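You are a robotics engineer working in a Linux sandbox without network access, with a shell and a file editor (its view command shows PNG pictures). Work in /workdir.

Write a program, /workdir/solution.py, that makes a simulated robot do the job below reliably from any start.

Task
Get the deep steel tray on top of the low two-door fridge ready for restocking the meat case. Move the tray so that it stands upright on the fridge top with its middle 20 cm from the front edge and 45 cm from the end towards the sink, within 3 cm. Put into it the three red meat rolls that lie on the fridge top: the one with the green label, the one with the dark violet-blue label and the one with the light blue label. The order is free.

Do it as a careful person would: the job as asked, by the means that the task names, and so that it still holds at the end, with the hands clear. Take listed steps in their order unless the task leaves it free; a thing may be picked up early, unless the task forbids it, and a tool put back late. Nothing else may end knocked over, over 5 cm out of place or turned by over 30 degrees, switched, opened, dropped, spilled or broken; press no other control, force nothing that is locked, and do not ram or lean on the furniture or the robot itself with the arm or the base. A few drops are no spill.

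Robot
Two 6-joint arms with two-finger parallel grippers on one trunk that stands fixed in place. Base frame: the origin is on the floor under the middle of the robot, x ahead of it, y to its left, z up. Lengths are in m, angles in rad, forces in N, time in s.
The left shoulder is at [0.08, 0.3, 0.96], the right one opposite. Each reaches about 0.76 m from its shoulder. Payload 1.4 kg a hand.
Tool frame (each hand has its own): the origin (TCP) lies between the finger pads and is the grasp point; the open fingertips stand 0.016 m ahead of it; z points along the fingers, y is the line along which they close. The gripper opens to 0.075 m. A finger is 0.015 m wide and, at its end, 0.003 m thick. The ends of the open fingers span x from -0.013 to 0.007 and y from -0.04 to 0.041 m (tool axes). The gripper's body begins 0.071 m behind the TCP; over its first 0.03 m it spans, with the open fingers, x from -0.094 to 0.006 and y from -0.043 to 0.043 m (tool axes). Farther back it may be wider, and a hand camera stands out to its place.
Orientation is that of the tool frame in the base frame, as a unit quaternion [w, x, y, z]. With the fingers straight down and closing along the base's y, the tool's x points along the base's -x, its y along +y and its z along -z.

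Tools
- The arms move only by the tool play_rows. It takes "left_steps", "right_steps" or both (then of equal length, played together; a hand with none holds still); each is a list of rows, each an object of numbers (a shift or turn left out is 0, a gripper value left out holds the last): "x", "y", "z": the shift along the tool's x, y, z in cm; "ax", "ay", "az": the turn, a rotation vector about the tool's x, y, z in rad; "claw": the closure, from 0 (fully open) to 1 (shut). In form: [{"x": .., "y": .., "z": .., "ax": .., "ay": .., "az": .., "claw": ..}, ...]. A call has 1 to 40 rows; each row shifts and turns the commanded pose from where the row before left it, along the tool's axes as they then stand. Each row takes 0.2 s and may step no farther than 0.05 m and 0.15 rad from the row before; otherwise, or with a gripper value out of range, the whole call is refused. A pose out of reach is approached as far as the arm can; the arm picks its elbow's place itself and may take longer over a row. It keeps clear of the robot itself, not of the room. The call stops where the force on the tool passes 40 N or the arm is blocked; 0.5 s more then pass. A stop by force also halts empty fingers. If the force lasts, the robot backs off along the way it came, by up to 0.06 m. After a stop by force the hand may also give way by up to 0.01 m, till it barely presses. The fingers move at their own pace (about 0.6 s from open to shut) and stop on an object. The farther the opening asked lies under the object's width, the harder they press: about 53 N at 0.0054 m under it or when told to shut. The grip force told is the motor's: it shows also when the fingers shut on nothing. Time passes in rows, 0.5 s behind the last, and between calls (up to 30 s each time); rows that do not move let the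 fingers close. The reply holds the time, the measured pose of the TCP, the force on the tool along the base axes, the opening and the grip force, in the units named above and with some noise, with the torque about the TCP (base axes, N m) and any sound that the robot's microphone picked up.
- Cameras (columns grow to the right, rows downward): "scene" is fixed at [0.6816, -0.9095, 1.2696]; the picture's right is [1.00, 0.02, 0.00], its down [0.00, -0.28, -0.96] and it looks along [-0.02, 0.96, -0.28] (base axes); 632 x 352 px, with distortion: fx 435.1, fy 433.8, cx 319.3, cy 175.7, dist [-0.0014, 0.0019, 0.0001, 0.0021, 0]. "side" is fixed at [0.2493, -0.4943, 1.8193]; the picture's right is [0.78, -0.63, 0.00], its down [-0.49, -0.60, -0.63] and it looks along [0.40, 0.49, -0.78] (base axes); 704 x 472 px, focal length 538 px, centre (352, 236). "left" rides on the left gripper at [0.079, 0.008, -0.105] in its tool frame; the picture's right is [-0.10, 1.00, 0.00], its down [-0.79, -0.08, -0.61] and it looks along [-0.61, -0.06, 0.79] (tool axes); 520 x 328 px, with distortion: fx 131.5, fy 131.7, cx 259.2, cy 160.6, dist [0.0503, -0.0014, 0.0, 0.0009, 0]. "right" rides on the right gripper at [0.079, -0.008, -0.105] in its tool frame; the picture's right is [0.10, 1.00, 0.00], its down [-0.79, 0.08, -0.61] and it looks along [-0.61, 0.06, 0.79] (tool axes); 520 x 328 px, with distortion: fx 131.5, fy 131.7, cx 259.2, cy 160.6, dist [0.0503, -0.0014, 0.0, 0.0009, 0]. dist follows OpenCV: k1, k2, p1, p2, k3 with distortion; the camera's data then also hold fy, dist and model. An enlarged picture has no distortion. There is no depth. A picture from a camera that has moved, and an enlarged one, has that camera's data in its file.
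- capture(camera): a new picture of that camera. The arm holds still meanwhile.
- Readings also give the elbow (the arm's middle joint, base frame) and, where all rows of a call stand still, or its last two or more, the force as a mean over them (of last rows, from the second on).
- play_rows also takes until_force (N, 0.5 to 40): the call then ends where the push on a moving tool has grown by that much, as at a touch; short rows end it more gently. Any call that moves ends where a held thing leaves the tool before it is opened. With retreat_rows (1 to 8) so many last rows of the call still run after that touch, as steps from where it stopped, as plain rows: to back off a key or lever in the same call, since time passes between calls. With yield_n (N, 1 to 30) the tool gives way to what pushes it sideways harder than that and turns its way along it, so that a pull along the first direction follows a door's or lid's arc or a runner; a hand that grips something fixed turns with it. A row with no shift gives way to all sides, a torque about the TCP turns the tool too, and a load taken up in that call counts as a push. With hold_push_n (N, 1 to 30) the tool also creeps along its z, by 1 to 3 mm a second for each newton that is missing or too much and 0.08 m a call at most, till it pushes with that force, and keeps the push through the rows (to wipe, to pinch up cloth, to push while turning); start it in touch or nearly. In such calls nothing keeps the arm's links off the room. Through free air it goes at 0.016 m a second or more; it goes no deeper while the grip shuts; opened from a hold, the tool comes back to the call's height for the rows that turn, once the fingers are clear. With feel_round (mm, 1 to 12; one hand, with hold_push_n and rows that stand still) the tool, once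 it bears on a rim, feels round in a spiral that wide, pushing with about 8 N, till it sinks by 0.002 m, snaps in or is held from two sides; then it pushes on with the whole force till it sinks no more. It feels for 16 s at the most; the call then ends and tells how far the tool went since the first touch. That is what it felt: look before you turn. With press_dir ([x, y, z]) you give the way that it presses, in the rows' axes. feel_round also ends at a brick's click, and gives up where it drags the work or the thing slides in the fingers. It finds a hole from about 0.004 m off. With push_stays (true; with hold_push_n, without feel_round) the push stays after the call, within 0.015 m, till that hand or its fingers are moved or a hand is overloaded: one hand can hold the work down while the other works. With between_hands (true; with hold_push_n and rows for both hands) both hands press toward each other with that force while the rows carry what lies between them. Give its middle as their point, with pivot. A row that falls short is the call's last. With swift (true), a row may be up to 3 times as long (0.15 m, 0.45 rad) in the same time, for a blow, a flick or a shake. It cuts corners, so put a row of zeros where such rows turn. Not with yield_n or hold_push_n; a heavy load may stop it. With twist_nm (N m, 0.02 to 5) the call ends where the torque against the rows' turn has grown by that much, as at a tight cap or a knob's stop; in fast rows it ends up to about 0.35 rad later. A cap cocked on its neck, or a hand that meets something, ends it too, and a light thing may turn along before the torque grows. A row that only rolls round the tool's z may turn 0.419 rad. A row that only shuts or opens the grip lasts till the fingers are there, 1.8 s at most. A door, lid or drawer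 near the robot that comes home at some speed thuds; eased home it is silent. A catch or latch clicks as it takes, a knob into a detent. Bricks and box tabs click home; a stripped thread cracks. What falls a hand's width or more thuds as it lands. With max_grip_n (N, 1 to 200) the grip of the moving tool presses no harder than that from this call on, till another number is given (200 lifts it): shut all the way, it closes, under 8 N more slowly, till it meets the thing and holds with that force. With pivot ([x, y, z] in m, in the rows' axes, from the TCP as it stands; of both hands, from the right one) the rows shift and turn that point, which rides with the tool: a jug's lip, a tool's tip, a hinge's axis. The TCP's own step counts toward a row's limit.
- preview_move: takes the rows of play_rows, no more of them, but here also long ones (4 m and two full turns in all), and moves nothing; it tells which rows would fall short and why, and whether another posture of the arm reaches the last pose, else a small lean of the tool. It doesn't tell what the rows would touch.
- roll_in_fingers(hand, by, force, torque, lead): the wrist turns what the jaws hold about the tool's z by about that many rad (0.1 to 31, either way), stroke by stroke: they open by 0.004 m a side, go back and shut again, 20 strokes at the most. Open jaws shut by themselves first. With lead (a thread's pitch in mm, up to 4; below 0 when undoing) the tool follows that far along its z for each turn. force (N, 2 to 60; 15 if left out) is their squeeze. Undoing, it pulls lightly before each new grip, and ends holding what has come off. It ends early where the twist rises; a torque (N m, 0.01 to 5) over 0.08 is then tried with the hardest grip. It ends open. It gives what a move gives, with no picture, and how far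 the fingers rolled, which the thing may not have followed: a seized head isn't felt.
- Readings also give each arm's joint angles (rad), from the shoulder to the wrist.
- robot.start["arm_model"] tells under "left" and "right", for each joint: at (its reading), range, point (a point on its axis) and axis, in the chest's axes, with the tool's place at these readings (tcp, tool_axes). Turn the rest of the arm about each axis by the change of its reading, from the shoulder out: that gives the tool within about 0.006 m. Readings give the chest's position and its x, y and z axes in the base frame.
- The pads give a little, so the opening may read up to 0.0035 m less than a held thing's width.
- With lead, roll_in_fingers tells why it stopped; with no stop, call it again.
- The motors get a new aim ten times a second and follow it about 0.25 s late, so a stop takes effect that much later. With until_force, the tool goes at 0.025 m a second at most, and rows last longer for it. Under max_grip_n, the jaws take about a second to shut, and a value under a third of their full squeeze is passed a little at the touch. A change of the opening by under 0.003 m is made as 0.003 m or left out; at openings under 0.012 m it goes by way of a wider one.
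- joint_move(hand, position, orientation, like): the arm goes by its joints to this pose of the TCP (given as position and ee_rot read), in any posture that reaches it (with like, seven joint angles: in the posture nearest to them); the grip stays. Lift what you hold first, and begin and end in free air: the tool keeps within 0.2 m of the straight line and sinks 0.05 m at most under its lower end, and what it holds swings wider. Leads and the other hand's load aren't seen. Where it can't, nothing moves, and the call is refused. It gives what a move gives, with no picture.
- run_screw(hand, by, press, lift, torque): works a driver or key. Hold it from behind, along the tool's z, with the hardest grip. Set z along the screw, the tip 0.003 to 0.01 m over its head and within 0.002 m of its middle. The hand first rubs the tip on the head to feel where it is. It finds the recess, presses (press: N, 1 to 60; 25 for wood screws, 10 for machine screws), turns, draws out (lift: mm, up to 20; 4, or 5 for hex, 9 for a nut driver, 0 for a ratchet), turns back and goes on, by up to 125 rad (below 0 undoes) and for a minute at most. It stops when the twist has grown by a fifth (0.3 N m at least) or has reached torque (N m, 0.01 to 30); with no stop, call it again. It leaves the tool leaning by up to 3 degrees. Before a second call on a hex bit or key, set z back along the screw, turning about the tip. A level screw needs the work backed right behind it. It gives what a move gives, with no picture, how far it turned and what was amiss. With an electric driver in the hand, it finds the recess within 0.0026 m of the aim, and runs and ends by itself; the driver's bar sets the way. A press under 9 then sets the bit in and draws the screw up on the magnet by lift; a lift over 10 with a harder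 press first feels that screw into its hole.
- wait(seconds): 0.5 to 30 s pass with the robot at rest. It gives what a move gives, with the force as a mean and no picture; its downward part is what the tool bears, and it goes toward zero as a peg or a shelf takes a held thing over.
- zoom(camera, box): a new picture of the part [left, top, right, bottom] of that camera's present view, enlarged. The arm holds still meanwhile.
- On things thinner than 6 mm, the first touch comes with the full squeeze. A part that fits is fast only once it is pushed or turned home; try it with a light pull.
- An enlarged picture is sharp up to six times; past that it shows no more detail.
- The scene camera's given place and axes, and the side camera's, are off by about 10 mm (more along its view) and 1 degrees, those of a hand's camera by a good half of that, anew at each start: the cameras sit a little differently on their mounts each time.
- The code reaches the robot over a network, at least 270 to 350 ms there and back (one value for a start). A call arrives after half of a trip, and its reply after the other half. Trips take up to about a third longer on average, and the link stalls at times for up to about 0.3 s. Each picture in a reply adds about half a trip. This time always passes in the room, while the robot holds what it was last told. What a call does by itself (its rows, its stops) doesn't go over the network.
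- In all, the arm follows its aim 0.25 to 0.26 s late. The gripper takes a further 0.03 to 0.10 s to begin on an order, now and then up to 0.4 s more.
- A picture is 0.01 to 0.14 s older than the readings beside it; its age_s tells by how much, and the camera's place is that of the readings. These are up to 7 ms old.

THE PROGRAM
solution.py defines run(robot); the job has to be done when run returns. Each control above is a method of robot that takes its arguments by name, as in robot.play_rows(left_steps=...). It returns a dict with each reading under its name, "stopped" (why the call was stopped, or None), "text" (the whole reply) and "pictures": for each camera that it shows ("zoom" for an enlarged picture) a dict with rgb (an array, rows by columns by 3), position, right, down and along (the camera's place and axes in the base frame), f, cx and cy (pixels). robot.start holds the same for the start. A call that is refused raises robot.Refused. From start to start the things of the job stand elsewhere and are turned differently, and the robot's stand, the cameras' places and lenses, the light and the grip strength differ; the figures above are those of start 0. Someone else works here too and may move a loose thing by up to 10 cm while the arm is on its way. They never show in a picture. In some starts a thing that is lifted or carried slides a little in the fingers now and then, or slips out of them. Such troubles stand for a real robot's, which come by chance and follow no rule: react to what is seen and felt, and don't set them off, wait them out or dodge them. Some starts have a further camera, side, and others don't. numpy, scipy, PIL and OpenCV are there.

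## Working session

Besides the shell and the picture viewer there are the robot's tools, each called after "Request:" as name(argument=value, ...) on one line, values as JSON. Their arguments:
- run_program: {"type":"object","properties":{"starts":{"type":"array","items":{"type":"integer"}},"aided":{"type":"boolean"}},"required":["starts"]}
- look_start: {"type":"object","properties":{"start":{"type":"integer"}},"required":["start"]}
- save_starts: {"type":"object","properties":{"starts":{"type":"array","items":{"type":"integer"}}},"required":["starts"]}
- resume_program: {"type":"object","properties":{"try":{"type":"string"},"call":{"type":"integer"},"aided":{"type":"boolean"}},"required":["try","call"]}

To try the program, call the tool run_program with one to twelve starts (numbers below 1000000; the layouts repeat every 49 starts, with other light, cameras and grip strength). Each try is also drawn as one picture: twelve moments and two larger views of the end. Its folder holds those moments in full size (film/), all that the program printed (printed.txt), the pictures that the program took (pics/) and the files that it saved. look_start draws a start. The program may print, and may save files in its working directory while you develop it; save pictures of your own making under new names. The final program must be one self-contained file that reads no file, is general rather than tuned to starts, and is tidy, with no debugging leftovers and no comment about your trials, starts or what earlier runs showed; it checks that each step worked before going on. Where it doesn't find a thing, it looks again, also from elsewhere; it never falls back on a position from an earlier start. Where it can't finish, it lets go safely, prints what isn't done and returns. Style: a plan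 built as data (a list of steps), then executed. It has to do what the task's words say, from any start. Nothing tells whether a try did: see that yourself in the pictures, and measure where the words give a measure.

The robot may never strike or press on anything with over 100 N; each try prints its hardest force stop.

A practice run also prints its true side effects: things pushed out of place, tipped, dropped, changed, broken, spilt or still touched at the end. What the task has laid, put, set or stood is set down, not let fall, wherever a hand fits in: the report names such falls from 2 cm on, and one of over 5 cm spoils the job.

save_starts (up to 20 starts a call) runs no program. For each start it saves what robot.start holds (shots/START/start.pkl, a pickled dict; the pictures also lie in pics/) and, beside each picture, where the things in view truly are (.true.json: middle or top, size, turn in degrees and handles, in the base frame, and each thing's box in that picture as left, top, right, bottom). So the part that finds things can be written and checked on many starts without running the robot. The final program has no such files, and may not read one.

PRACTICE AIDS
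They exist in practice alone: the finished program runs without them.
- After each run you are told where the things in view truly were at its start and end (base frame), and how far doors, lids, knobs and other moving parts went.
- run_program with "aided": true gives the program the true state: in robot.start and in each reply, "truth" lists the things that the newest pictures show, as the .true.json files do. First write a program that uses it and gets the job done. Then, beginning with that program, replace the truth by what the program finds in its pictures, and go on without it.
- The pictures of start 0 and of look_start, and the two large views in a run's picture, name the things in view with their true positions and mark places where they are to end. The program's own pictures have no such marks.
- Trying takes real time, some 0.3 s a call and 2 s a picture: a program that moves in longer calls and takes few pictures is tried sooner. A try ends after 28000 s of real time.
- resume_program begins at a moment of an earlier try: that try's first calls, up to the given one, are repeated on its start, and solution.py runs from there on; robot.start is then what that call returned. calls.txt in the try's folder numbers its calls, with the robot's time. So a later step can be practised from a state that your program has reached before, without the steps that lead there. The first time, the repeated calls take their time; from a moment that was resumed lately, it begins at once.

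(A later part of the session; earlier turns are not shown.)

```bash
cd /workdir && cat src/c_scene.py && cat dev/dbg.py
```

```text
class Scene:
    """Where the fridge top, the tray and the rolls are believed to be."""

    def __init__(self):
        self.top, self.tray, self.rolls, self.last_seen = None, None, {}, {}

    def spot(self, offset):
        """The pose at an offset from the middle of the fridge top, square to it."""
        return np.r_[place(np.r_[offset, 0][None], self.top)[0, :2], self.top[2]]

    def loading_spot(self):
        """Where the left hand reaches all of the tray's floor: at the front edge, before its shoulder."""
        return self.spot([0.14 - TOP_HALF[0], min(0.30 - self.top[1], 0.27)])

    def sweep_gap(self, cores, goal):
        """How far rolls, given by points of their axes, stay from the tray on its straight way to a goal."""
        path = np.linspace(self.tray, [*goal[:2], self.tray[2]], 8)
        return np.min([beyond(cores, pose, TRAY_HALF - FLANGE) for pose in path], (0, -1)) - ROLL_RADIUS

    def shift_tray(self, step):
        for label in filter(self.in_tray, LABELS):
            self.rolls[label][:2] += step
        self.tray = self.tray + [*step, 0]

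    def in_tray(self, label):
        pose = self.rolls.get(label)
        return pose is not None and beyond(pose[:3], self.tray, TRAY_HALF) < -ROLL_RADIUS

    def clearance(self, points, radii, without=()):
        """How far spheres stay from the furniture, the tray's walls and the rolls, the least over the last axis."""
        gaps = [np.full(points.shape[:-1], 1.0)]
        if "top" not in without:
            beside = np.abs(local(points, self.top)[..., 1]) > TOP_HALF[1]
            gaps.append(points[..., 2] - TOP_HEIGHT + 0.002 - 0.04 * beside)
        if "tray" not in without:
            above = points[..., 2] - TOP_HEIGHT - TRAY_HEIGHT
            aside = np.abs(beyond(points, self.tray, TRAY_HALF - FLANGE / 2) - 0.04 * np.minimum(above, 0)) - FLANGE / 2 + 0.04 * np.minimum(above, 0)
            gaps.append(np.hypot(np.maximum(aside, 0), np.maximum(above, 0)) + np.minimum(np.maximum(aside, above), 0))
        for label, pose in self.rolls.items():
            if label not in without:
                axis, offset = roll_axes(pose)[:, 0], points - pose[:3]
                gaps.append(norm(offset - np.clip(offset @ axis, -0.058, 0.058)[..., None] * axis) - ROLL_RADIUS)
        return (np.min(gaps, 0) - radii).min(-1)

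    def find_top(self, views):
        """Try a grid of places before the robot, letting each view's error take its best value for each."""
        grid = np.array([(x, y, 0) for x in np.arange(0.52, 0.92, 0.02) for y in np.arange(-0.3, 0.46, 0.02)])
        votes = sum(np.max([view.support(TOP_EDGES[::3], grid, error, 5.0)[0] for error in around(np.zeros(6), view.spread * 0.7, 40)], 0) for view in views)
        trials = []
        for _ in range(3):
            pose = grid[votes.argmax()]
            votes[norm(grid - pose) < 0.035] = 0
            for view in views:
                view.register([TOP_EDGES], [pose], 3000)
            trials.append(([pose], [view.error for view in views]))
        pose = best_adjusted(views, [TOP_EDGES], trials, [(0.05, 0.05, 0.01)])[0]
        found, total = sum(view.support(TOP_EDGES, pose) for view in views)
        return pose if found > 0.35 * total else None

    def find_tray(self, views):
        def cost(poses):
            return -sum(view.support(TRAY_EDGES[::2], poses, None, 4.0)[0] for view in views)

        def refine(starts, count):
            trials = [([self.top, pose], [view.error for view in views]) for start in starts for pose in around(start, [0.008, 0.012, 0.03], count)]
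            return best_adjusted(views, [TOP_EDGES, TRAY_EDGES], trials, [(1e-4, 1e-4, 1e-4), (0.05, 0.05, 0.3)])[1]

        room = np.r_[TOP_HALF - 0.08, np.pi / 2]
        first = self.top + RANDOM.uniform(-room, room, (6000, 3)) * np.where(RANDOM.random((6000, 1)) < 0.5, [1, 1, 0.1], 1)
        pose = refine([search(cost, part, [0.03, 0.03, 0.2], rounds=8, count=100)[0] for part in np.array_split(first, 3)], 3)
        for view in views:
            view.register([TOP_EDGES, TRAY_EDGES], [self.top, pose], 1500)
        pose = refine([pose], 8)
        found, total = max((view.support(TRAY_EDGES, pose) for view in views), key=lambda support: support[0])
        return np.r_[pose[:2], wrap(pose[2], np.pi)] if found > 0.4 * max(total, len(TRAY_EDGES) * 0.7) else None

    def track_tray(self, view):
        """Follow the tray in a view whose error is known. It counts as moved only where another place fits clearly better."""
        def cost(poses, slack):
            return 0.5 * norm((poses - self.tray) / spread) ** 2 - view.support(TRAY_EDGES, poses, None, slack)[0]

        spread = np.array([0.06, 0.06, 0.15])
        elsewhere = search(partial(cost, slack=4.0), around(self.tray, spread, 3000), spread / 3, rounds=8)[0]
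        near, far = (search(partial(cost, slack=1.5), around(start, spread / 10, 200), spread / 15) for start in (self.tray, elsewhere))
        pose = far[0] if far[1] < 1.2 * near[1] else near[0]
        found, total = view.support(TRAY_EDGES, pose)
        if found < 0.3 * total:
            return False
        self.shift_tray(pose[:2] - self.tray[:2])
        self.tray = pose
        return True

    def fit_roll(self, views, label, first, usual, spread):
        """The pose of a roll that suits the pictures best without straying far from the usual, and how well it suits them."""
        def cost(poses, skin):
            fit = sum(view.likeness(label, poses, skin, self.tray)[0] for view in views) / sum(whole)
            overlap = -self.clearance(roll_core(poses[:, :3], poses[:, 3]), ROLL_RADIUS - 0.02, ("top", "tray", label))
            return 0.003 * norm((poses - usual) / spread) ** 2 + 10 * np.maximum(overlap, 0) - fit

        whole = [len(view.pictures) * 0.0093 / norm(np.median(first[:, :3], 0) - view.position) ** 2 for view in views]
        step = np.minimum(spread, [0.02, 0.02, 0.02, 0.5, 0.5, 0.8])
        pose = search(partial(cost, skin=COARSE_SKIN), first, step, rounds=12, count=150)[0]
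        pose = search(partial(cost, skin=FINE_SKIN), around(pose, step / 5, 80), step / 3, rounds=14, count=50, keep=10)[0]
        fits = [view.likeness(label, pose[None], FINE_SKIN, self.tray)[:, 0] for view in views]
        return pose, max(found / max(total, 0.25 * size) for (found, total), size in zip(fits, whole))

    def find_roll(self, views, label, least, height_spread=0.004, pitch_spread=0.03):
        """The pose of a roll that lies on the top or in the tray, or None if no pose suits the pictures as well as the least."""
        spots = np.vstack([view.spots(label, ROLL_HEIGHT + 0.02, 500) for view in views])
        spots = spots[beyond(spots, self.top, TOP_HALF) < 0.02]
        if not len(spots):
            return None
        usual = np.r_[0, 0, ROLL_HEIGHT, 0, 0, 0]
        first = around(usual, [0.02, 0.02, height_spread, 9, pitch_spread, 1.3], 2400)
        first[:, :2] += RANDOM.choice(spots, len(first))[:, :2]
        if label in self.last_seen:
            first[:800] = around(self.last_seen[label], [0.015, 0.015, height_spread, 0.1, pitch_spread, 1.3], 800)
        pose, fit = self.fit_roll(views, label, first, usual, np.array([np.inf, np.inf, height_spread, np.inf, pitch_spread, np.inf]))
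        return pose if fit > least else None

    def find_held_roll(self, view, label, middle, yaw):
        """The pose of a roll that is believed to hang level at this place, pointing either way, or None."""
        for picture in view.pictures:
            picture.clear[picture.colours(label)[BLACK] > 0] = 0    # the dark fingers
        spread = np.array([0.012, 0.004, 0.008, 0.03, 0.06, 99.0])
        fits = [self.fit_roll([view], label, around(usual, 1.5 * spread, 800), usual, spread) for usual in (np.r_[middle, yaw + k * np.pi, 0, 0] for k in (0, 1))]
        pose, fit = max(fits, key=lambda result: result[1])
        return pose if fit > 0.08 else None

    def update(self, views):
        """Find the tray and the rolls in the views, the plainest rolls first. Tells whether all are found."""
        views = [view for view in views if view.register([TOP_EDGES], [self.top]) > 0.3]
        tray = self.find_tray(views) if views else None
        if tray is None:
            return False
        self.last_seen.update(self.rolls)
        self.tray, self.rolls = tray, {}
        for least in (0.3, 0.1):
            for label in LABELS:
                if label not in self.rolls and (pose := self.find_roll(views, label, least)) is not None:
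                    self.rolls[label] = pose
        return len(self.rolls) == len(LABELS)

# ---------------------------------------------------------------- debugging wrappers
import builtins, time, traceback, pickle
np.set_printoptions(precision=1, suppress=True, linewidth=200)
QUAL = {}; OFF = np.zeros(3); TRUE = {}; CLOCK = [0]; NPIC = [0]; RAW = []
def log(*a):
    with open('log.txt', 'a') as f: builtins.print(f'{CLOCK[0]:5.0f}', *a, file=f)
def print(*a):
    log('PRINT', *a); builtins.print(*a)
class Spy:
    def __init__(s, robot): s.r = robot; s.start = robot.start; s.Refused = robot.Refused; s.note(robot.start)
    def note(s, r):
        CLOCK[0] = r.get('clock', CLOCK[0])
        for t in r.get('truth') or []:
            n = t['name']
            k = 'tray' if 'pan' in n else 'green' if 'lean' in n else 'violet-blue' if 'sirloin' in n else 'light blue' if 'round' in n else 'top' if 'top' in n else None
            if k: TRUE[k] = t
        if r is not s.start:
            for l in r['text'].split('\n'):
                if l and not l.startswith(('left_', 'right_', 'chest', 'clock', 'picture', 'truth')) and 'joints allow' not in l and 'pictures' not in l and r.get('right_position'): log('   !', l[:200])
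        return r
    def __getattr__(s, n): return lambda **k: s.note(getattr(s.r, n)(**k))
def mm(v): return np.round(np.asarray(v) * 1000).astype(int)
def dg(v): return np.round(np.degrees(v)).astype(int)
def versus(S, names):
    out = ''
    for n in names:
        if n == 'tray' and S.tray is not None:
            out += f" tray{mm(S.tray[:2])}{dg(S.tray[2])}" + (f"e{mm(S.tray[:2] - OFF[:2] - TRUE[n]['centre'][:2])}{dg(wrap(S.tray[2] - np.radians(TRUE[n]['yaw'] + 90), np.pi))}" if n in TRUE else '')
        elif n not in S.rolls: out += f' {n[0]} MISSING q{QUAL.get(n, 0):.2f}'
        else:
            p = S.rolls[n]
            out += f" {n[0]}{mm(p[:2])}{dg(wrap(p[3]))},s{dg(wrap(p[5]))},q{QUAL.get(n, 0):.2f}" + (f"e{mm(p[:3] - OFF - TRUE[n]['centre'])}{dg(wrap(p[3] - np.radians(TRUE[n]['yaw']), np.pi))}" if n in TRUE else '')
    return out
def draw(view, pic, S, k=2, extra=()):
    im = pic.rgb[:, :, ::-1].copy(); im[pic.clear == 0] = im[pic.clear == 0] * 0.7 + [40, 0, 0]
    im = cv2.resize(im, None, fx=k, fy=k, interpolation=cv2.INTER_CUBIC)
    dot_ = lambda u, c: cv2.circle(im, tuple(((u + 0.5) * k * 16 - 8).astype(int).tolist()), 18, c, -1, cv2.LINE_AA, 4)
    for m, p in ((TOP_EDGES, S.top), (TRAY_EDGES, S.tray)):
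        if p is None: continue
        a, b = map(pic.pixels, view.ends(m, np.array(p))); d, _, vis = pic.match(a, b, m[:, 6], 1.5)
        for u, dd, v in zip(a, d, vis):
            if v: dot_(u, (0, 255, 0) if dd > .5 else (0, 200, 255) if dd > .25 else (0, 0, 255))
    for p in [*S.rolls.values(), *extra]:
        X = FINE_SKIN.points @ roll_axes(p).T + p[:3]; u = pic.pixels(view.seen(X)).clip(-3000, 3000)
        cv2.polylines(im, [cv2.convexHull(((u + .5) * k * 16 - 8).astype(np.int32))], True, (0, 255, 255), 1, cv2.LINE_AA, 4)
    return im
def save(tag, ims):
    NPIC[0] += 1; cv2.imwrite(f'd{NPIC[0]:02d}_{tag}.jpg', np.vstack([cv2.resize(i, (1040, 656)) for i in ims])); return f'd{NPIC[0]:02d}'
def hook(cls, name):
    def deco(f):
        old = getattr(cls, name); setattr(cls, name, lambda *a, **k: f(old, *a, **k))
    return deco
VIEWS = []
@hook(Scene, 'fit_roll')
def _(old, s, views, label, *a):
    r = old(s, views, label, *a); QUAL[label] = r[1]; return r
@hook(Arm, 'look')
def _(old, s, *a):
    v = old(s, *a); VIEWS.append(v)
    RAW.append(dict(side=s.side, pose=s.read_pose(), opening=s.opening(), position=v.position, axes=v.axes, true=dict(TRUE), load=s.load and (s.load.label, s.load.grip), clock=CLOCK[0],
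                    scene=pickle.loads(pickle.dumps((s.scene.top, s.scene.tray, s.scene.rolls))), pics=[dict(rgb=p.rgb, f=p.focal[0], fy=p.focal[1], cx=p.centre[0], cy=p.centre[1], dist=p.dist) for p in v.pictures]))
    return v
@hook(Job, 'survey')
def _(old, s):
    VIEWS.clear(); old(s); S = s.scene
    log('SURVEY', save('survey', [draw(v, v.pictures[-1], S) for v in VIEWS]), f'#{len(RAW)-1}', versus(S, ['tray', *LABELS]))
@hook(Job, 'get_bearings')
def _(old, s):
    VIEWS.clear(); r = old(s); S = s.scene
    log('BEARINGS', r, *[f'{a.side} {np.degrees(a.kinematics.bias[:6])}{mm(a.kinematics.bias[6:])}' for a in s.arms], f"top e{mm(S.top[:2] - TRUE['top']['top'][:2])}{np.degrees(S.top[2]):.1f}" if 'top' in TRUE and S.top is not None else S.top)
    if S.top is not None: log('   shares', ['%.2f' % np.divide(*v.support(TOP_EDGES, S.top)) for v in VIEWS])
    if 'top' in TRUE and S.top is not None: OFF[:2] = S.top[:2] - TRUE['top']['top'][:2]
    return r
@hook(Job, 'check_roll')
def _(old, s, arm, label):
    try: old(s, arm, label)
    finally: log('  roll', save('roll', [draw(VIEWS[-1], VIEWS[-1].pictures[0], s.scene)]), f'#{len(RAW)-1}', versus(s.scene, [label]), 'arm', mm(arm.error[:3]), dg(arm.error[3:]))
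@hook(Job, 'check_tray')
def _(old, s):
    try: return old(s)
    finally:
        v = VIEWS[-1]
        log('  tray', save('tray', [draw(v, v.pictures[-1], s.scene)]), f'#{len(RAW)-1}', versus(s.scene, ['tray']), '%.2f' % np.divide(*v.support(TRAY_EDGES, s.scene.tray)))
def load_error(s):
    if s.load.label not in TRUE: return ''
    c = s.load.points(*s.pose()); t = TRUE[s.load.label]
    return f"e{mm(c[1] - OFF - t['centre'])}{dg(wrap(bearing(c[2] - c[0]) - np.radians(t['yaw']), np.pi))}"
@hook(Job, 'check_load')
def _(old, s):
    g = s.left.load.grip[0]; old(s); log('  load', 'arm', mm(s.left.error[:3]), 'pitch', dg(s.left.load.grip[0] - g), 'q%.2f' % QUAL[s.left.load.label], load_error(s.left), s.left.opening())
@hook(Arm, 'touch_down')
def _(old, s):
    z = s.pose()[0][2]; c = s.command[0][2]; old(s); log('  touch', mm(z), mm(s.pose()[0][2]), 'cmd', mm(s.command[0][2] - c), s.reading[s.side + '_contact_force'])
@hook(Arm, 'descend')
def _(old, s, way, tol):
    try: old(s, way, tol)
    finally: log('  down', s.side, np.round(way.values, 3).tolist(), 'miss', mm(s.pose()[0] - way.points[-1]), dg(angle_between(s.pose()[1], way.axes)), 'cmd', mm(s.command[0] - s.read_pose()[0]))
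@hook(Arm, 'grip')
def _(old, s, f):
    old(s, f); log('  grip', s.side, s.opening(), s.reading[s.side + '_grip_force'])
@hook(Arm, 'release')
def _(old, s, *a):
    p = s.read_pose()[0]; old(s, *a); log('  open', s.side, mm(p), mm(s.read_pose()[0] - p), s.opening())
@hook(Arm, 'slide')
def _(old, s, step):
    p = s.read_pose(); old(s, step); log('  slide', mm(step), mm(s.read_pose()[0] - p[0]), dg(Rotation.from_matrix(s.read_pose()[1] @ p[1].T).as_rotvec()))
@hook(Job, 'take')
def _(old, s, arm, label, target, way):
    log('TAKE', arm.side, label, type(target).__name__); return old(s, arm, label, target, way)
@hook(Job, 'stroke')
def _(old, s, arm, label):
    log('STROKE?', label); return old(s, arm, label)
@hook(Job, 'move_tray')
def _(old, s, goal):
    log('MOVE TRAY', mm(goal[:2])); return old(s, goal)
plain_run = run
def run(robot):
    t = time.process_time()
    try: plain_run(Spy(robot))
    except Exception: log(traceback.format_exc()); builtins.print('CRASH')
    log('cpu', round(time.process_time() - t))
    pickle.dump(RAW, open('raw.pkl', 'wb'))
```

```bash
cd /workdir && cat src/b_vis.py
```

```text
# ---------------------------------------------------------------- seeing

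def edge_samples(corners, spacing, contrast):
    """Rows of point, tangent and contrast (+1: brighter to the left, -1: darker, 0: either) along a polyline."""
    rows = []
    for a, b in zip(corners[:-1], corners[1:]):
        count = max(1, round(norm(b - a) / spacing))
        rows += [[*(a + (k + 0.5) / count * (b - a)), *unit(b - a), contrast] for k in range(count)]
    return np.array(rows)


def outline(half, corner, height, spacing, contrast):
    """Edge samples anticlockwise round a rectangle with rounded corners."""
    corners = []
    for k, signs in enumerate([(1, 1), (-1, 1), (-1, -1), (1, -1)]):
        centre = np.r_[(half - corner) * signs, height]
        corners += [centre + corner * heading((k + part) * np.pi / 2) for part in ((0.25, 0.75) if corner else (0,))]
    return edge_samples(np.array(corners + corners[:1]), spacing, contrast)


def finger_edges():
    """The open fingers' outline as the hand camera sees it, in the tool frame."""
    outer = np.array([(0.006, 0.0392, 0.011), (0.006, 0.0513, -0.03), (0.006, 0.0639, -0.06)])
    inner = np.array([(-0.04, 0.0375, -0.035), (-0.005, 0.0375, 0.016)])
    return np.vstack([edge_samples(line * [1, side, 1], 0.005, side) for line in (outer, inner) for side in (1, -1)])


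def hand_hulls(opening):
    """Convex parts of the hand that cover its camera's picture, in the tool frame."""
    finger = np.array([(0.007, 0, 0.016), (-0.011, 0, 0.016), (0.007, 0.027, -0.058), (0.007, 0.032, -0.07),
                       (-0.04, 0, -0.035), (-0.04, 0.027, -0.075), (-0.09, 0, -0.065)]) + [0, opening / 2, 0]
    return [finger, finger * [1, -1, 1], np.array([(0.003, y, z) for y in (0.04, -0.04) for z in (-0.062, -0.12)])]


Skin = namedtuple("Skin", "points normals areas kinds")
RED, LABEL, WHITE, BLACK, STREAKED, PLAIN = range(6)


def roll_skin(spacing):
    """Samples of a roll's surface with the kind of colour that its wrapper has there."""
    arc, angle = np.meshgrid(np.arange(-0.092 + spacing / 2, 0.092, spacing), np.arange(0, 2 * np.pi, spacing / ROLL_RADIUS))
    arc, angle = (arc + (angle / spacing * ROLL_RADIUS % 2 - 0.5) * spacing / 2).ravel(), wrap(angle).ravel()
    bend = np.sign(arc) * np.maximum(np.abs(arc) - ROLL_HALF, 0) / ROLL_RADIUS
    normals = np.stack([np.sin(bend), np.cos(bend) * np.sin(angle), np.cos(bend) * np.cos(angle)], 1)
    points = ROLL_RADIUS * normals + np.clip(arc, -ROLL_HALF, ROLL_HALF)[:, None] * [1, 0, 0]
    angle, from_band = np.degrees(angle), np.abs(arc + 0.0085)
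    on_label, on_logo = (np.abs(angle + 6) < 82) & (from_band < 0.041), (arc < -0.028) & (np.abs(angle + 11) < 31)
    regions = [(np.abs(arc) > 0.081, BLACK), ((np.abs(angle) > 128) & (from_band < 0.044), PLAIN), (np.abs(angle) > 124, BLACK),
               (np.abs(arc) > 0.07, STREAKED), (np.abs(angle) > 101, WHITE), (~on_label, RED), (from_band > 0.0325, WHITE), (on_logo, PLAIN)]
    kinds = np.select(*zip(*regions), LABEL)
    return Skin(*(np.float32(a) for a in (points, normals, np.cos(bend) * spacing ** 2)), kinds)


TOP_EDGES = np.vstack([outline(TOP_HALF - [0.004, 0.001], 0, 0, 0.03, 1),
                       edge_samples(np.array([(-TOP_HALF[0], y, -0.037) for y in (0.44, -0.44)]), 0.04, 0)])
TRAY_EDGES = np.vstack([outline(TRAY_HALF + 0.002, TRAY_CORNER, TRAY_HEIGHT, 0.02, 0),
                        outline(TRAY_HALF + 0.001 - FLANGE, TRAY_CORNER - FLANGE, TRAY_HEIGHT, 0.02, -1)])
COARSE_SKIN, FINE_SKIN = roll_skin(0.0115), roll_skin(0.0049)
DIRECTIONS = 24


class Picture:
    """One picture with its lens, its edges sorted by direction and its colour maps."""

    def __init__(self, data):
        self.rgb = np.asarray(data["rgb"])
        self.size = self.rgb.shape[1::-1]
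        self.focal = np.float32([data["f"], data.get("fy", data["f"])])
        self.centre = np.float32([data["cx"], data["cy"]])
        self.dist = np.float32(np.zeros(5) if data.get("dist") is None else data["dist"])
        self.clear = np.ones(self.rgb.shape[:2], np.uint8)
        self.edge_tables, self.colour_maps = None, {}

    def pixels(self, seen):
        """Pixels of points in the camera's frame; those behind it land outside the picture."""
        depth = np.maximum(seen[..., 2], 1e-3)
        x, y = seen[..., 0] / depth, seen[..., 1] / depth
        r2 = np.minimum(x * x + y * y, 9.0)
        k1, k2, p1, p2, _ = self.dist
        gain = 1 + r2 * (k1 + k2 * r2) + 2 * (p1 * y + p2 * x)
        return np.stack([x * gain + p2 * r2, y * gain + p1 * r2], -1) * self.focal + self.centre

    def rays(self, pixels):
        """Unit rays in the camera's frame."""
        rays = np.concatenate([(pixels - self.centre) / self.focal, np.ones_like(pixels[..., :1])], -1)
        for _ in range(12):
            rays[..., :2] += 0.7 * (pixels - self.pixels(rays)) / self.focal
        return unit(rays)

    def index(self, pixels):
        """Rows, columns, and whether the pixels are in the picture and not covered."""
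        col, row = pixels[..., 0], pixels[..., 1]
        inside = (col > 1) & (row > 1) & (col < self.size[0] - 2) & (row < self.size[1] - 2)
        row, col = (np.where(inside, a + 0.5, 0).astype(np.int32) for a in (row, col))
        return row, col, inside & (self.clear[row, col] > 0)

    def cover(self, seen):
        """Leave out what lies behind a convex body, given by points in the camera's frame."""
        hull = cv2.convexHull(np.int32(np.clip(self.pixels(seen), -3000, 3000)))
        cv2.fillConvexPoly(self.clear, hull, 0)
        cv2.polylines(self.clear, [hull], True, 0, int(self.focal[0] * 0.03) + 1)

    def edges(self):
        """Edge points, their weights, and for each direction and pixel the distance to and the number of the nearest one."""
        if self.edge_tables is None:
            grey = cv2.GaussianBlur(self.rgb.astype(np.float32).mean(2), (0, 0), 1.0)
            gx, gy = cv2.Sobel(grey, cv2.CV_32F, 1, 0) / 8, cv2.Sobel(grey, cv2.CV_32F, 0, 1) / 8
            strength = np.hypot(gx, gy)
            floor = max(0.8, 2.5 * np.percentile(strength[(grey >= np.percentile(grey, 30)) & (grey <= max(240, np.median(grey)))], 35))
            thin = cv2.Canny(np.int16(gx * 50), np.int16(gy * 50), floor * 50, floor * 100, L2gradient=True)
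            row, col = np.nonzero(thin * self.clear)
            way = unit(np.stack([gx[row, col], gy[row, col]], 1))
            a, b, c = (map_coordinates(strength, [row + k * way[:, 1], col + k * way[:, 0]], order=1, mode="nearest") for k in (-1, 0, 1))
            points = np.stack([col, row], 1) + way * np.clip((a - c) / np.minimum(2 * (a - 2 * b + c), -1e-3), -0.7, 0.7)[:, None]
            distance = np.full((DIRECTIONS, *grey.shape), 99.0, np.float32)
            nearest = np.zeros(distance.shape, np.int32)
            for k in range(DIRECTIONS):
                chosen = np.flatnonzero(np.abs(wrap(bearing(way) - k * 2 * np.pi / DIRECTIONS)) < 0.3)
                if len(chosen):
                    free = np.ones(grey.shape, np.uint8)
                    free[row[chosen], col[chosen]] = 0
                    distance[k], label = cv2.distanceTransformWithLabels(free, cv2.DIST_L2, 5, labelType=cv2.DIST_LABEL_PIXEL)
                    nearest[k] = chosen[label - 1]
            self.edge_tables = points, np.minimum(b / (4 * floor), 1) ** 0.7, distance, nearest
        return self.edge_tables

    def match(self, start, end, contrast, slack):
        """For model edges from start to end (pixels): how well a like edge fits, its number, and their visibility."""
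        _, weights, distance, nearest = self.edges()
        row, col, visible = self.index(start)
        k = np.round((bearing(end - start) - np.pi / 2) * DIRECTIONS / (2 * np.pi)).astype(np.int32)
        left, right = (k % DIRECTIONS, row, col), ((k + DIRECTIONS // 2) % DIRECTIONS, row, col)
        a, b = np.where(contrast >= 0, distance[left], 99), np.where(contrast <= 0, distance[right], 99)
        number = np.where(a <= b, nearest[left], nearest[right])
        reach = slack ** 2 * (0.7 + 0.06 * dot(end - start, end - start))
        return visible * weights[number] / (1 + np.minimum(a, b) ** 2 / reach), number, visible

    def colours(self, label):
        """For each kind of colour on the roll with this label: how much each pixel speaks for it (-1.5 to 1)."""
        if label not in self.colour_maps:
            rgb = cv2.GaussianBlur(self.rgb.astype(np.float32), (0, 0), 0.6) + 1
            level = rgb.max(2)
            plain = (level > 50) & (level < 245) & (rgb.min(2) > 0.65 * level)
            if plain.any():
                rgb /= np.median((rgb / rgb.mean(2, keepdims=True))[plain], 0)
            hue, saturation, value = cv2.split(cv2.cvtColor(rgb, cv2.COLOR_RGB2HSV))
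            saturation *= value / (value + 15)
            shares = {name: np.clip((saturation / full - 0.4) / 0.6, 0, 1) * np.clip((32 - np.abs(wrap(hue - middle, 360))) / 12, 0, 1)
                      for name, (middle, full) in dict(LABELS, red=MEAT).items()}
            red, own, coloured = shares["red"], shares[label], sum(shares.values())
            value, grey = value / np.percentile(value, 60), np.maximum(1 - coloured, 0)
            dark, bright = np.clip(2.2 - 5 * value, 0, 1) * grey, np.clip(3 * value - 2.4, 0, 1) * grey
            maps = [2.5 * red - 1 - 0.5 * coloured + 0.5 * dark, 2.3 * own - 0.4 - 0.9 * coloured + 0.3 * bright, 0.6 * bright - 0.2 - 0.3 * coloured - 0.5 * dark,
                    1.2 * dark - 0.4 - 0.4 * coloured, 1.2 * (red + dark) - 0.4 - 0.4 * (coloured - red), -0.5 * coloured]
            self.colour_maps[label] = np.stack([cv2.GaussianBlur(m, (0, 0), 0.8) for m in maps])
        return self.colour_maps[label]


class View:
    """Pictures from one place of one camera, and the error of that place (shift, turn about a pivot)."""

    def __init__(self, pictures, position, axes, pivot, spread):
        self.pictures, self.position, self.axes, self.pivot = pictures, position, axes, pivot
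        self.spread = np.repeat(spread, 3) if len(spread) == 2 else np.array(spread)
        self.error = np.zeros(6)

    def camera(self, error=None):
        """The camera's corrected position and axes (rows)."""
        error = self.error if error is None else error
        R = turn(error[..., 3:])
        return self.pivot + error[..., :3] + apply(R, self.position - self.pivot), self.axes @ flip(R)

    def seen(self, points, error=None):
        position, axes = self.camera(error)
        return (points - position[..., None, :]) @ flip(axes)

    def cover(self, points):
        for picture in self.pictures:
            picture.cover(self.seen(points))

    def ends(self, model, pose, error=None):
        """Both ends of each model edge sample in the camera's frame."""
        return [self.seen(place(model[:, :3] + d * model[:, 3:6], pose), error) for d in (0.0, 0.005)]

    def support(self, model, pose, error=None, slack=1.5):
        """How many samples of the model lie on edges, and how many are in sight, summed over the pictures."""
        found = total = 0
        ends = self.ends(model, pose, error)
        for picture in self.pictures:
            fit, _, visible = picture.match(*map(picture.pixels, ends), model[:, 6], slack)
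            found = found + fit.sum(-1)
            total = total + visible.sum(-1)
        return np.array([found, total])

    def register(self, models, poses, count=4500):
        """Find the error of this view from things whose poses are known. Returns the share of their edges that fit."""
        def support(error, slack):
            return sum(self.support(model, pose, error, slack) for model, pose in zip(models, poses))

        def cost(error, slack):
            return 0.5 * norm(error / self.spread) ** 2 - support(error, slack)[0]

        first = self.spread * RANDOM.uniform(-1, 1, (count, 6)) * np.repeat([1.2, 2.5], 3)
        starts = [self.error] + [search(partial(cost, slack=4.0), part, self.spread, rounds=8, count=120)[0] for part in np.array_split(first, 3)]
        step = np.minimum(self.spread, np.repeat([0.008, 0.045], 3)) / 3
        self.error = search(partial(cost, slack=1.5), np.vstack([around(start, step, 100) for start in starts]), step, count=120)[0]
        found, total = support(self.error, 1.5)
        return found / max(total, sum(map(len, models)) / 3)

    def likeness(self, label, poses, skin, tray):
        """The solid angle in which rolls at these poses look as they should, and the solid angle in sight."""
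        position, axes = self.camera()
        A, offset = roll_axes(poses), poses[:, :3] - position
        seen = skin.points @ np.float32(flip(axes @ A)) + np.float32(offset @ axes.T)[:, None]
        facing = np.float32(-apply(flip(A), offset)) @ skin.normals.T - dot(skin.points, skin.normals)
        angles = np.maximum(facing, 0) * skin.areas / dot(seen, seen) ** 1.5
        if tray is not None:
            eye = np.float32(local(position, tray))
            rays = seen @ np.float32(axes @ turn(UP, tray[2]))
            rim = np.minimum((TRAY_HEIGHT - eye[2]) / np.minimum(rays[..., 2], -1e-3), 1)
            inside = [(np.abs(eye[0] + t * rays[..., 0]) < TRAY_HALF[0] - 0.01) & (np.abs(eye[1] + t * rays[..., 1]) < TRAY_HALF[1] - 0.01) for t in (1, rim)]
            angles = angles * (inside[0] == inside[1])
        found = total = 0
        for picture in self.pictures:
            row, col, visible = picture.index(picture.pixels(seen))
            found = found + (angles * visible * picture.colours(label)[skin.kinds, row, col]).sum(-1)
            total = total + (angles * visible).sum(-1)
        return np.array([found, total])

    def spots(self, label, height, count):
        """Places at this height where the pictures show the label's colour or red."""
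        position, axes = self.camera()
        spots = []
        for picture in self.pictures:
            for kind in (LABEL, LABEL, RED, STREAKED):
                pixels = np.argwhere((picture.colours(label)[kind] > 0.2) & (picture.clear > 0))[:, ::-1]
                if len(pixels):
                    rays = picture.rays(RANDOM.choice(pixels, count).astype(float)) @ axes
                    spots.append(position + rays * (height - position[2]) / np.minimum(rays[:, 2:], -1e-3))
        return np.vstack(spots + [np.zeros((0, 3))])


def adjust(views, models, poses, spreads, slacks=(3, 2, 2, 1.5, 1.5, 1.2, 1.2)):
    """Fit the poses of flat things and the views' errors to the edges together. Returns the poses."""
    count = len(models)
    state = np.concatenate([np.ravel(poses)] + [view.error for view in views])
    anchor = np.concatenate([np.ravel(poses), np.zeros(6 * len(views))])
    firmness = np.concatenate([np.ravel(spreads)] + [view.spread for view in views]) ** -2.0
    nudges = np.vstack([np.zeros(9), np.eye(9) * 1e-5])
    for slack in slacks:
        normal, pull = np.diag(firmness), firmness * (anchor - state)
        for v, view in enumerate(views):
            for m, model in enumerate(models):
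                which = np.r_[3 * m:3 * m + 3, 3 * count + 6 * v:3 * count + 6 * v + 6]
                trial = state[which] + nudges
                for picture in view.pictures:
                    start, end = map(picture.pixels, view.ends(model, trial[:, :3], trial[:, 3:]))
                    fit, number, _ = picture.match(start[0], end[0], model[:, 6], slack)
                    use = fit > 0.05
                    across = unit((end[0] - start[0])[use] + 1e-9)[:, ::-1] * [1, -1]
                    miss = dot(picture.edges()[0][number[use]] - start[0, use], across)
                    slope = dot(start[1:, use] - start[0, use], across) / 1e-5
                    weight = 0.5 * fit[use] ** 2 / (0.7 + 0.06 * dot(end[0] - start[0], end[0] - start[0])[use])
                    normal[np.ix_(which, which)] += (slope * weight) @ slope.T
                    pull[which] += slope @ (weight * miss)
        state = state + np.linalg.solve(normal, pull)
    for view, error in zip(views, state[3 * count:].reshape(-1, 6)):
        view.error = error
    return state[:3 * count].reshape(-1, 3)


def best_adjusted(views, models, trials, spreads):
    """Adjust from each trial's poses and errors, and keep the result that explains the edges best."""
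    results = []
    for poses, errors in trials:
        for view, error in zip(views, errors):
            view.error = error
        poses = adjust(views, models, poses, spreads)
        merit = sum(view.support(model, pose)[0] for view in views for model, pose in zip(models, poses))
        results.append((merit - 0.5 * sum(norm(view.error / view.spread) ** 2 for view in views), poses, [view.error for view in views]))
    _, poses, errors = max(results, key=lambda result: result[0])
    for view, error in zip(views, errors):
        view.error = error
    return poses
```

```bash
cd /workdir && cat dev/e16.py; echo ------; cat dev/e19.py; echo -----; cat dev/res.py; ls /tmp/h_*.pkl | wc -l; ls runs | tail -30
```

```text
# true camera poses of the hover views and lookout views of calibrated runs
__name__='x'
exec(open('/workdir/dev/e7.py').read())
import re,os
def one(d):
    if os.path.exists(f'/tmp/h_{d}.pkl'): return
    R=raw(d);line=next(l for l in open(f'/workdir/runs/{d}/log.txt') if 'BEARINGS' in l);out=[]
    nums=[np.array(x.split(),float) for x in re.findall(r'\[([^\]]*)\]',line)]
    B={}
    for s,(a,b) in zip(('left','right'),((0,1),(2,3))):
        B[s]=Kinematics(s0['arm_model'][s],np.array(s0['chest position']));B[s].bias=np.r_[np.radians(nums[a]),nums[b]/1000]
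    for k,r in enumerate(R):
        if r['load'] or (k>=8 and len(r['pics'])>1): continue
        q=(K if k<8 else B)[r['side']].inverse(*r['pose'])[0]
        try: v,S,l=true_error(r)
        except Exception as e: continue
        out.append(dict(d=d,k=k,side=r['side'],q=q,p=r['pose'][0]+v.error[:3],R=turn(v.error[3:])@r['pose'][1],l=l,bias=B[r['side']].bias,top=S.top,found=R[9]['scene'][0]))
    pickle.dump(out,open(f'/tmp/h_{d}.pkl','wb'))
from multiprocessing import Process
ds=[p.split('/')[-1] for p in sorted(glob.glob('/workdir/runs/01[789]_*'))]
def many(ds):
    for d in ds: one(d)
P=[Process(target=many,args=(ds[k::2],)) for k in(0,1)]
[p.start() for p in P];[p.join() for p in P]
------
__name__='x'
exec(open('/workdir/dev/e17.py').read())
from scipy.optimize import minimize
def skew(v): return np.cross(np.eye(3),v)
def parts(side,q):
    k=K[side];p,R,j=k.forward(q);P,RR,JJ=k.forward(q+np.eye(6)*1e-5)
    J=np.c_[P-p,rotation_vector(RR@R.T)].T/1e-5
    com=lambda p,R:p+apply(R,[-.02,0,-.10])
    pts=np.vstack([j,com(p,R)]);PT=np.concatenate([JJ,com(P,RR)[:,None]],1)
    tau=-((PT-pts)[...,2]/1e-5)@np.array([1.2,.9,.4,.7])*9.8
    return p,R,J,tau
def blocks(side,q):
    p,R,J,tau=parts(side,q);p0,R0,J0,t0=parts(side,Q0[side]);Z=np.zeros((3,3));I=np.eye(3);cam=p+R@[.079,0,-.105]
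    H=np.vstack([J0[:3],np.zeros((3,6))]);sat=lambda t:np.tanh(t/np.array([1,.5,.3,.15,.15,.05]));B={}
    for i in range(6):
        B[f'off{i}']=(J-H)[:,[i]]
        if i: B[f'play{i}']=(J*sat(tau)-H*sat(t0))[:,[i]]
        if 0<i<5: B[f'flex{i}']=(J*tau-H*t0)[:,[i]]/[1,8,4,1,1][i]
        B[f'gain{i}']=(J*(q-Q0[side]))[:,[i]]
    B['shift']=np.vstack([I,Z]);B['tilt']=np.vstack([-skew(p-p0),I])[:,:2];B['mshift']=np.vstack([R,Z]);B['mrot']=np.vstack([-skew(p-cam)@R,R])
    return B,p,R,J,cam
A=[]
for key,es in D.items():
    rows=[]
    for e in es:
        B,p,R,J,cam=blocks(key[1],e['q']);y=np.r_[e['p']-p,rotation_vector(e['R']@R.T)]
        c=np.r_[e['top'][:2]-[.1,0],.9] if not e['l'] else p-[0,0,.06]
        rows.append((B,y,bool(e['l']),np.vstack([-skew(p-c),np.eye(3)]),J))
    if key==('017_start24','right'): OUT=rows
    else: A.append(rows)
names=list(A[0][0][0]);noise=['lp','lr','hp','hr','jyaw','jwrist']
def grams(rows):
    G=[(lambda M:M@M.T)(np.vstack([r[0][n] for r in rows])) for n in names];n=len(rows);E=np.vstack([np.eye(3),np.zeros((3,3))])
    from scipy.linalg import block_diag as bd
    for hov in(False,True):
        G+=[bd(*[E@E.T*(r[2]==hov) for r in rows]),bd(*[r[3]@r[3].T*(r[2]==hov) for r in rows])]
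    G+=[bd(*[r[4][:,:1]@r[4][:,:1].T for r in rows]),bd(*[r[4][:,3:]@r[4][:,3:].T for r in rows])]
    return np.array(G),np.concatenate([r[1] for r in rows]),np.repeat([r[2] for r in rows],6)
GG=[grams(r) for r in A]
def nll(t):
    s=np.exp(2*t);f=0;g=np.zeros(len(t))
    for G,y,_ in GG:
        C=np.tensordot(s,G,1);Ci=np.linalg.inv(C);a=Ci@y;nu=8;m=y@a;w=(nu+len(y))/(nu+m)
        f+=.5*np.linalg.slogdet(C)[1]+.5*(nu+len(y))*np.log(1+m/nu);g+=s*np.tensordot(G,Ci-w*np.outer(a,a),2)
    return f,g
r=minimize(nll,np.full(len(names)+6,np.log(.005)),jac=True,method='L-BFGS-B',bounds=[(-10,0)]*(len(names)+6));s=np.exp(r.x)
print(r.fun,{n:(round(v*1e3,1) if n in('shift','mshift','lp','hp') else round(np.degrees(v),2)) for n,v in zip(names+noise,s.tolist())})
out=[]
for G,y,h in GG+[grams(OUT)]:
    C=np.tensordot(s**2,G,1);pr=C[np.ix_(h,~h)]@np.linalg.solve(C[np.ix_(~h,~h)],y[~h]);out.append(np.median((y[h]-pr).reshape(-1,6)[:,:3],0))
n=norm(np.array(out));print('GP',n.mean()*1e3,mm(np.sort(n)[-5:]),mm(n[-1]),np.mean(out,0)*1e3,np.std(out,0)*1e3)
# common (same for all arms) part
M=[np.vstack([np.hstack([x[0][n] for n in names if n[:4] in('flex','play','gain','off1','off2','off3')]) for x in rows]) for rows in A];N=0;b=0
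for m,(G,y,h) in zip(M,GG):
    Ci=np.linalg.inv(np.tensordot(s**2,G,1));N=N+m.T@Ci@m;b=b+m.T@Ci@y
x=np.linalg.solve(N,b);sd=np.sqrt(np.diag(np.linalg.inv(N)))
print({n:f'{np.degrees(v):.2f}+-{np.degrees(e):.2f}' for n,v,e in zip([n for n in names if n[:4] in('flex','play','gain','off1','off2','off3')],x,sd)})
-----
import sys,glob,re
for d in sorted(glob.glob(f'/workdir/runs/{sys.argv[1]}_start*')):
    L=open(d+'/log.txt').read().split('\n');print(d.split('/')[-1])
    for l in L:
        if re.search(sys.argv[2] if len(sys.argv)>2 else r'PRINT While|  ! |MISSING|Trace|Not done',l): print('  ',l[:200])
18
014_start26
014_start5
015_start24
015_start26
015_start33
015_start5
016_start0
016_start24
016_start26
016_start33
016_start37
016_start5
017_start11
017_start14
017_start24
017_start42
018_start10
018_start27
018_start39
018_start44
018_start7
018_start9
019_start12
019_start13
019_start15
019_start17
019_start18
019_start19
019_start21
019_start25
```

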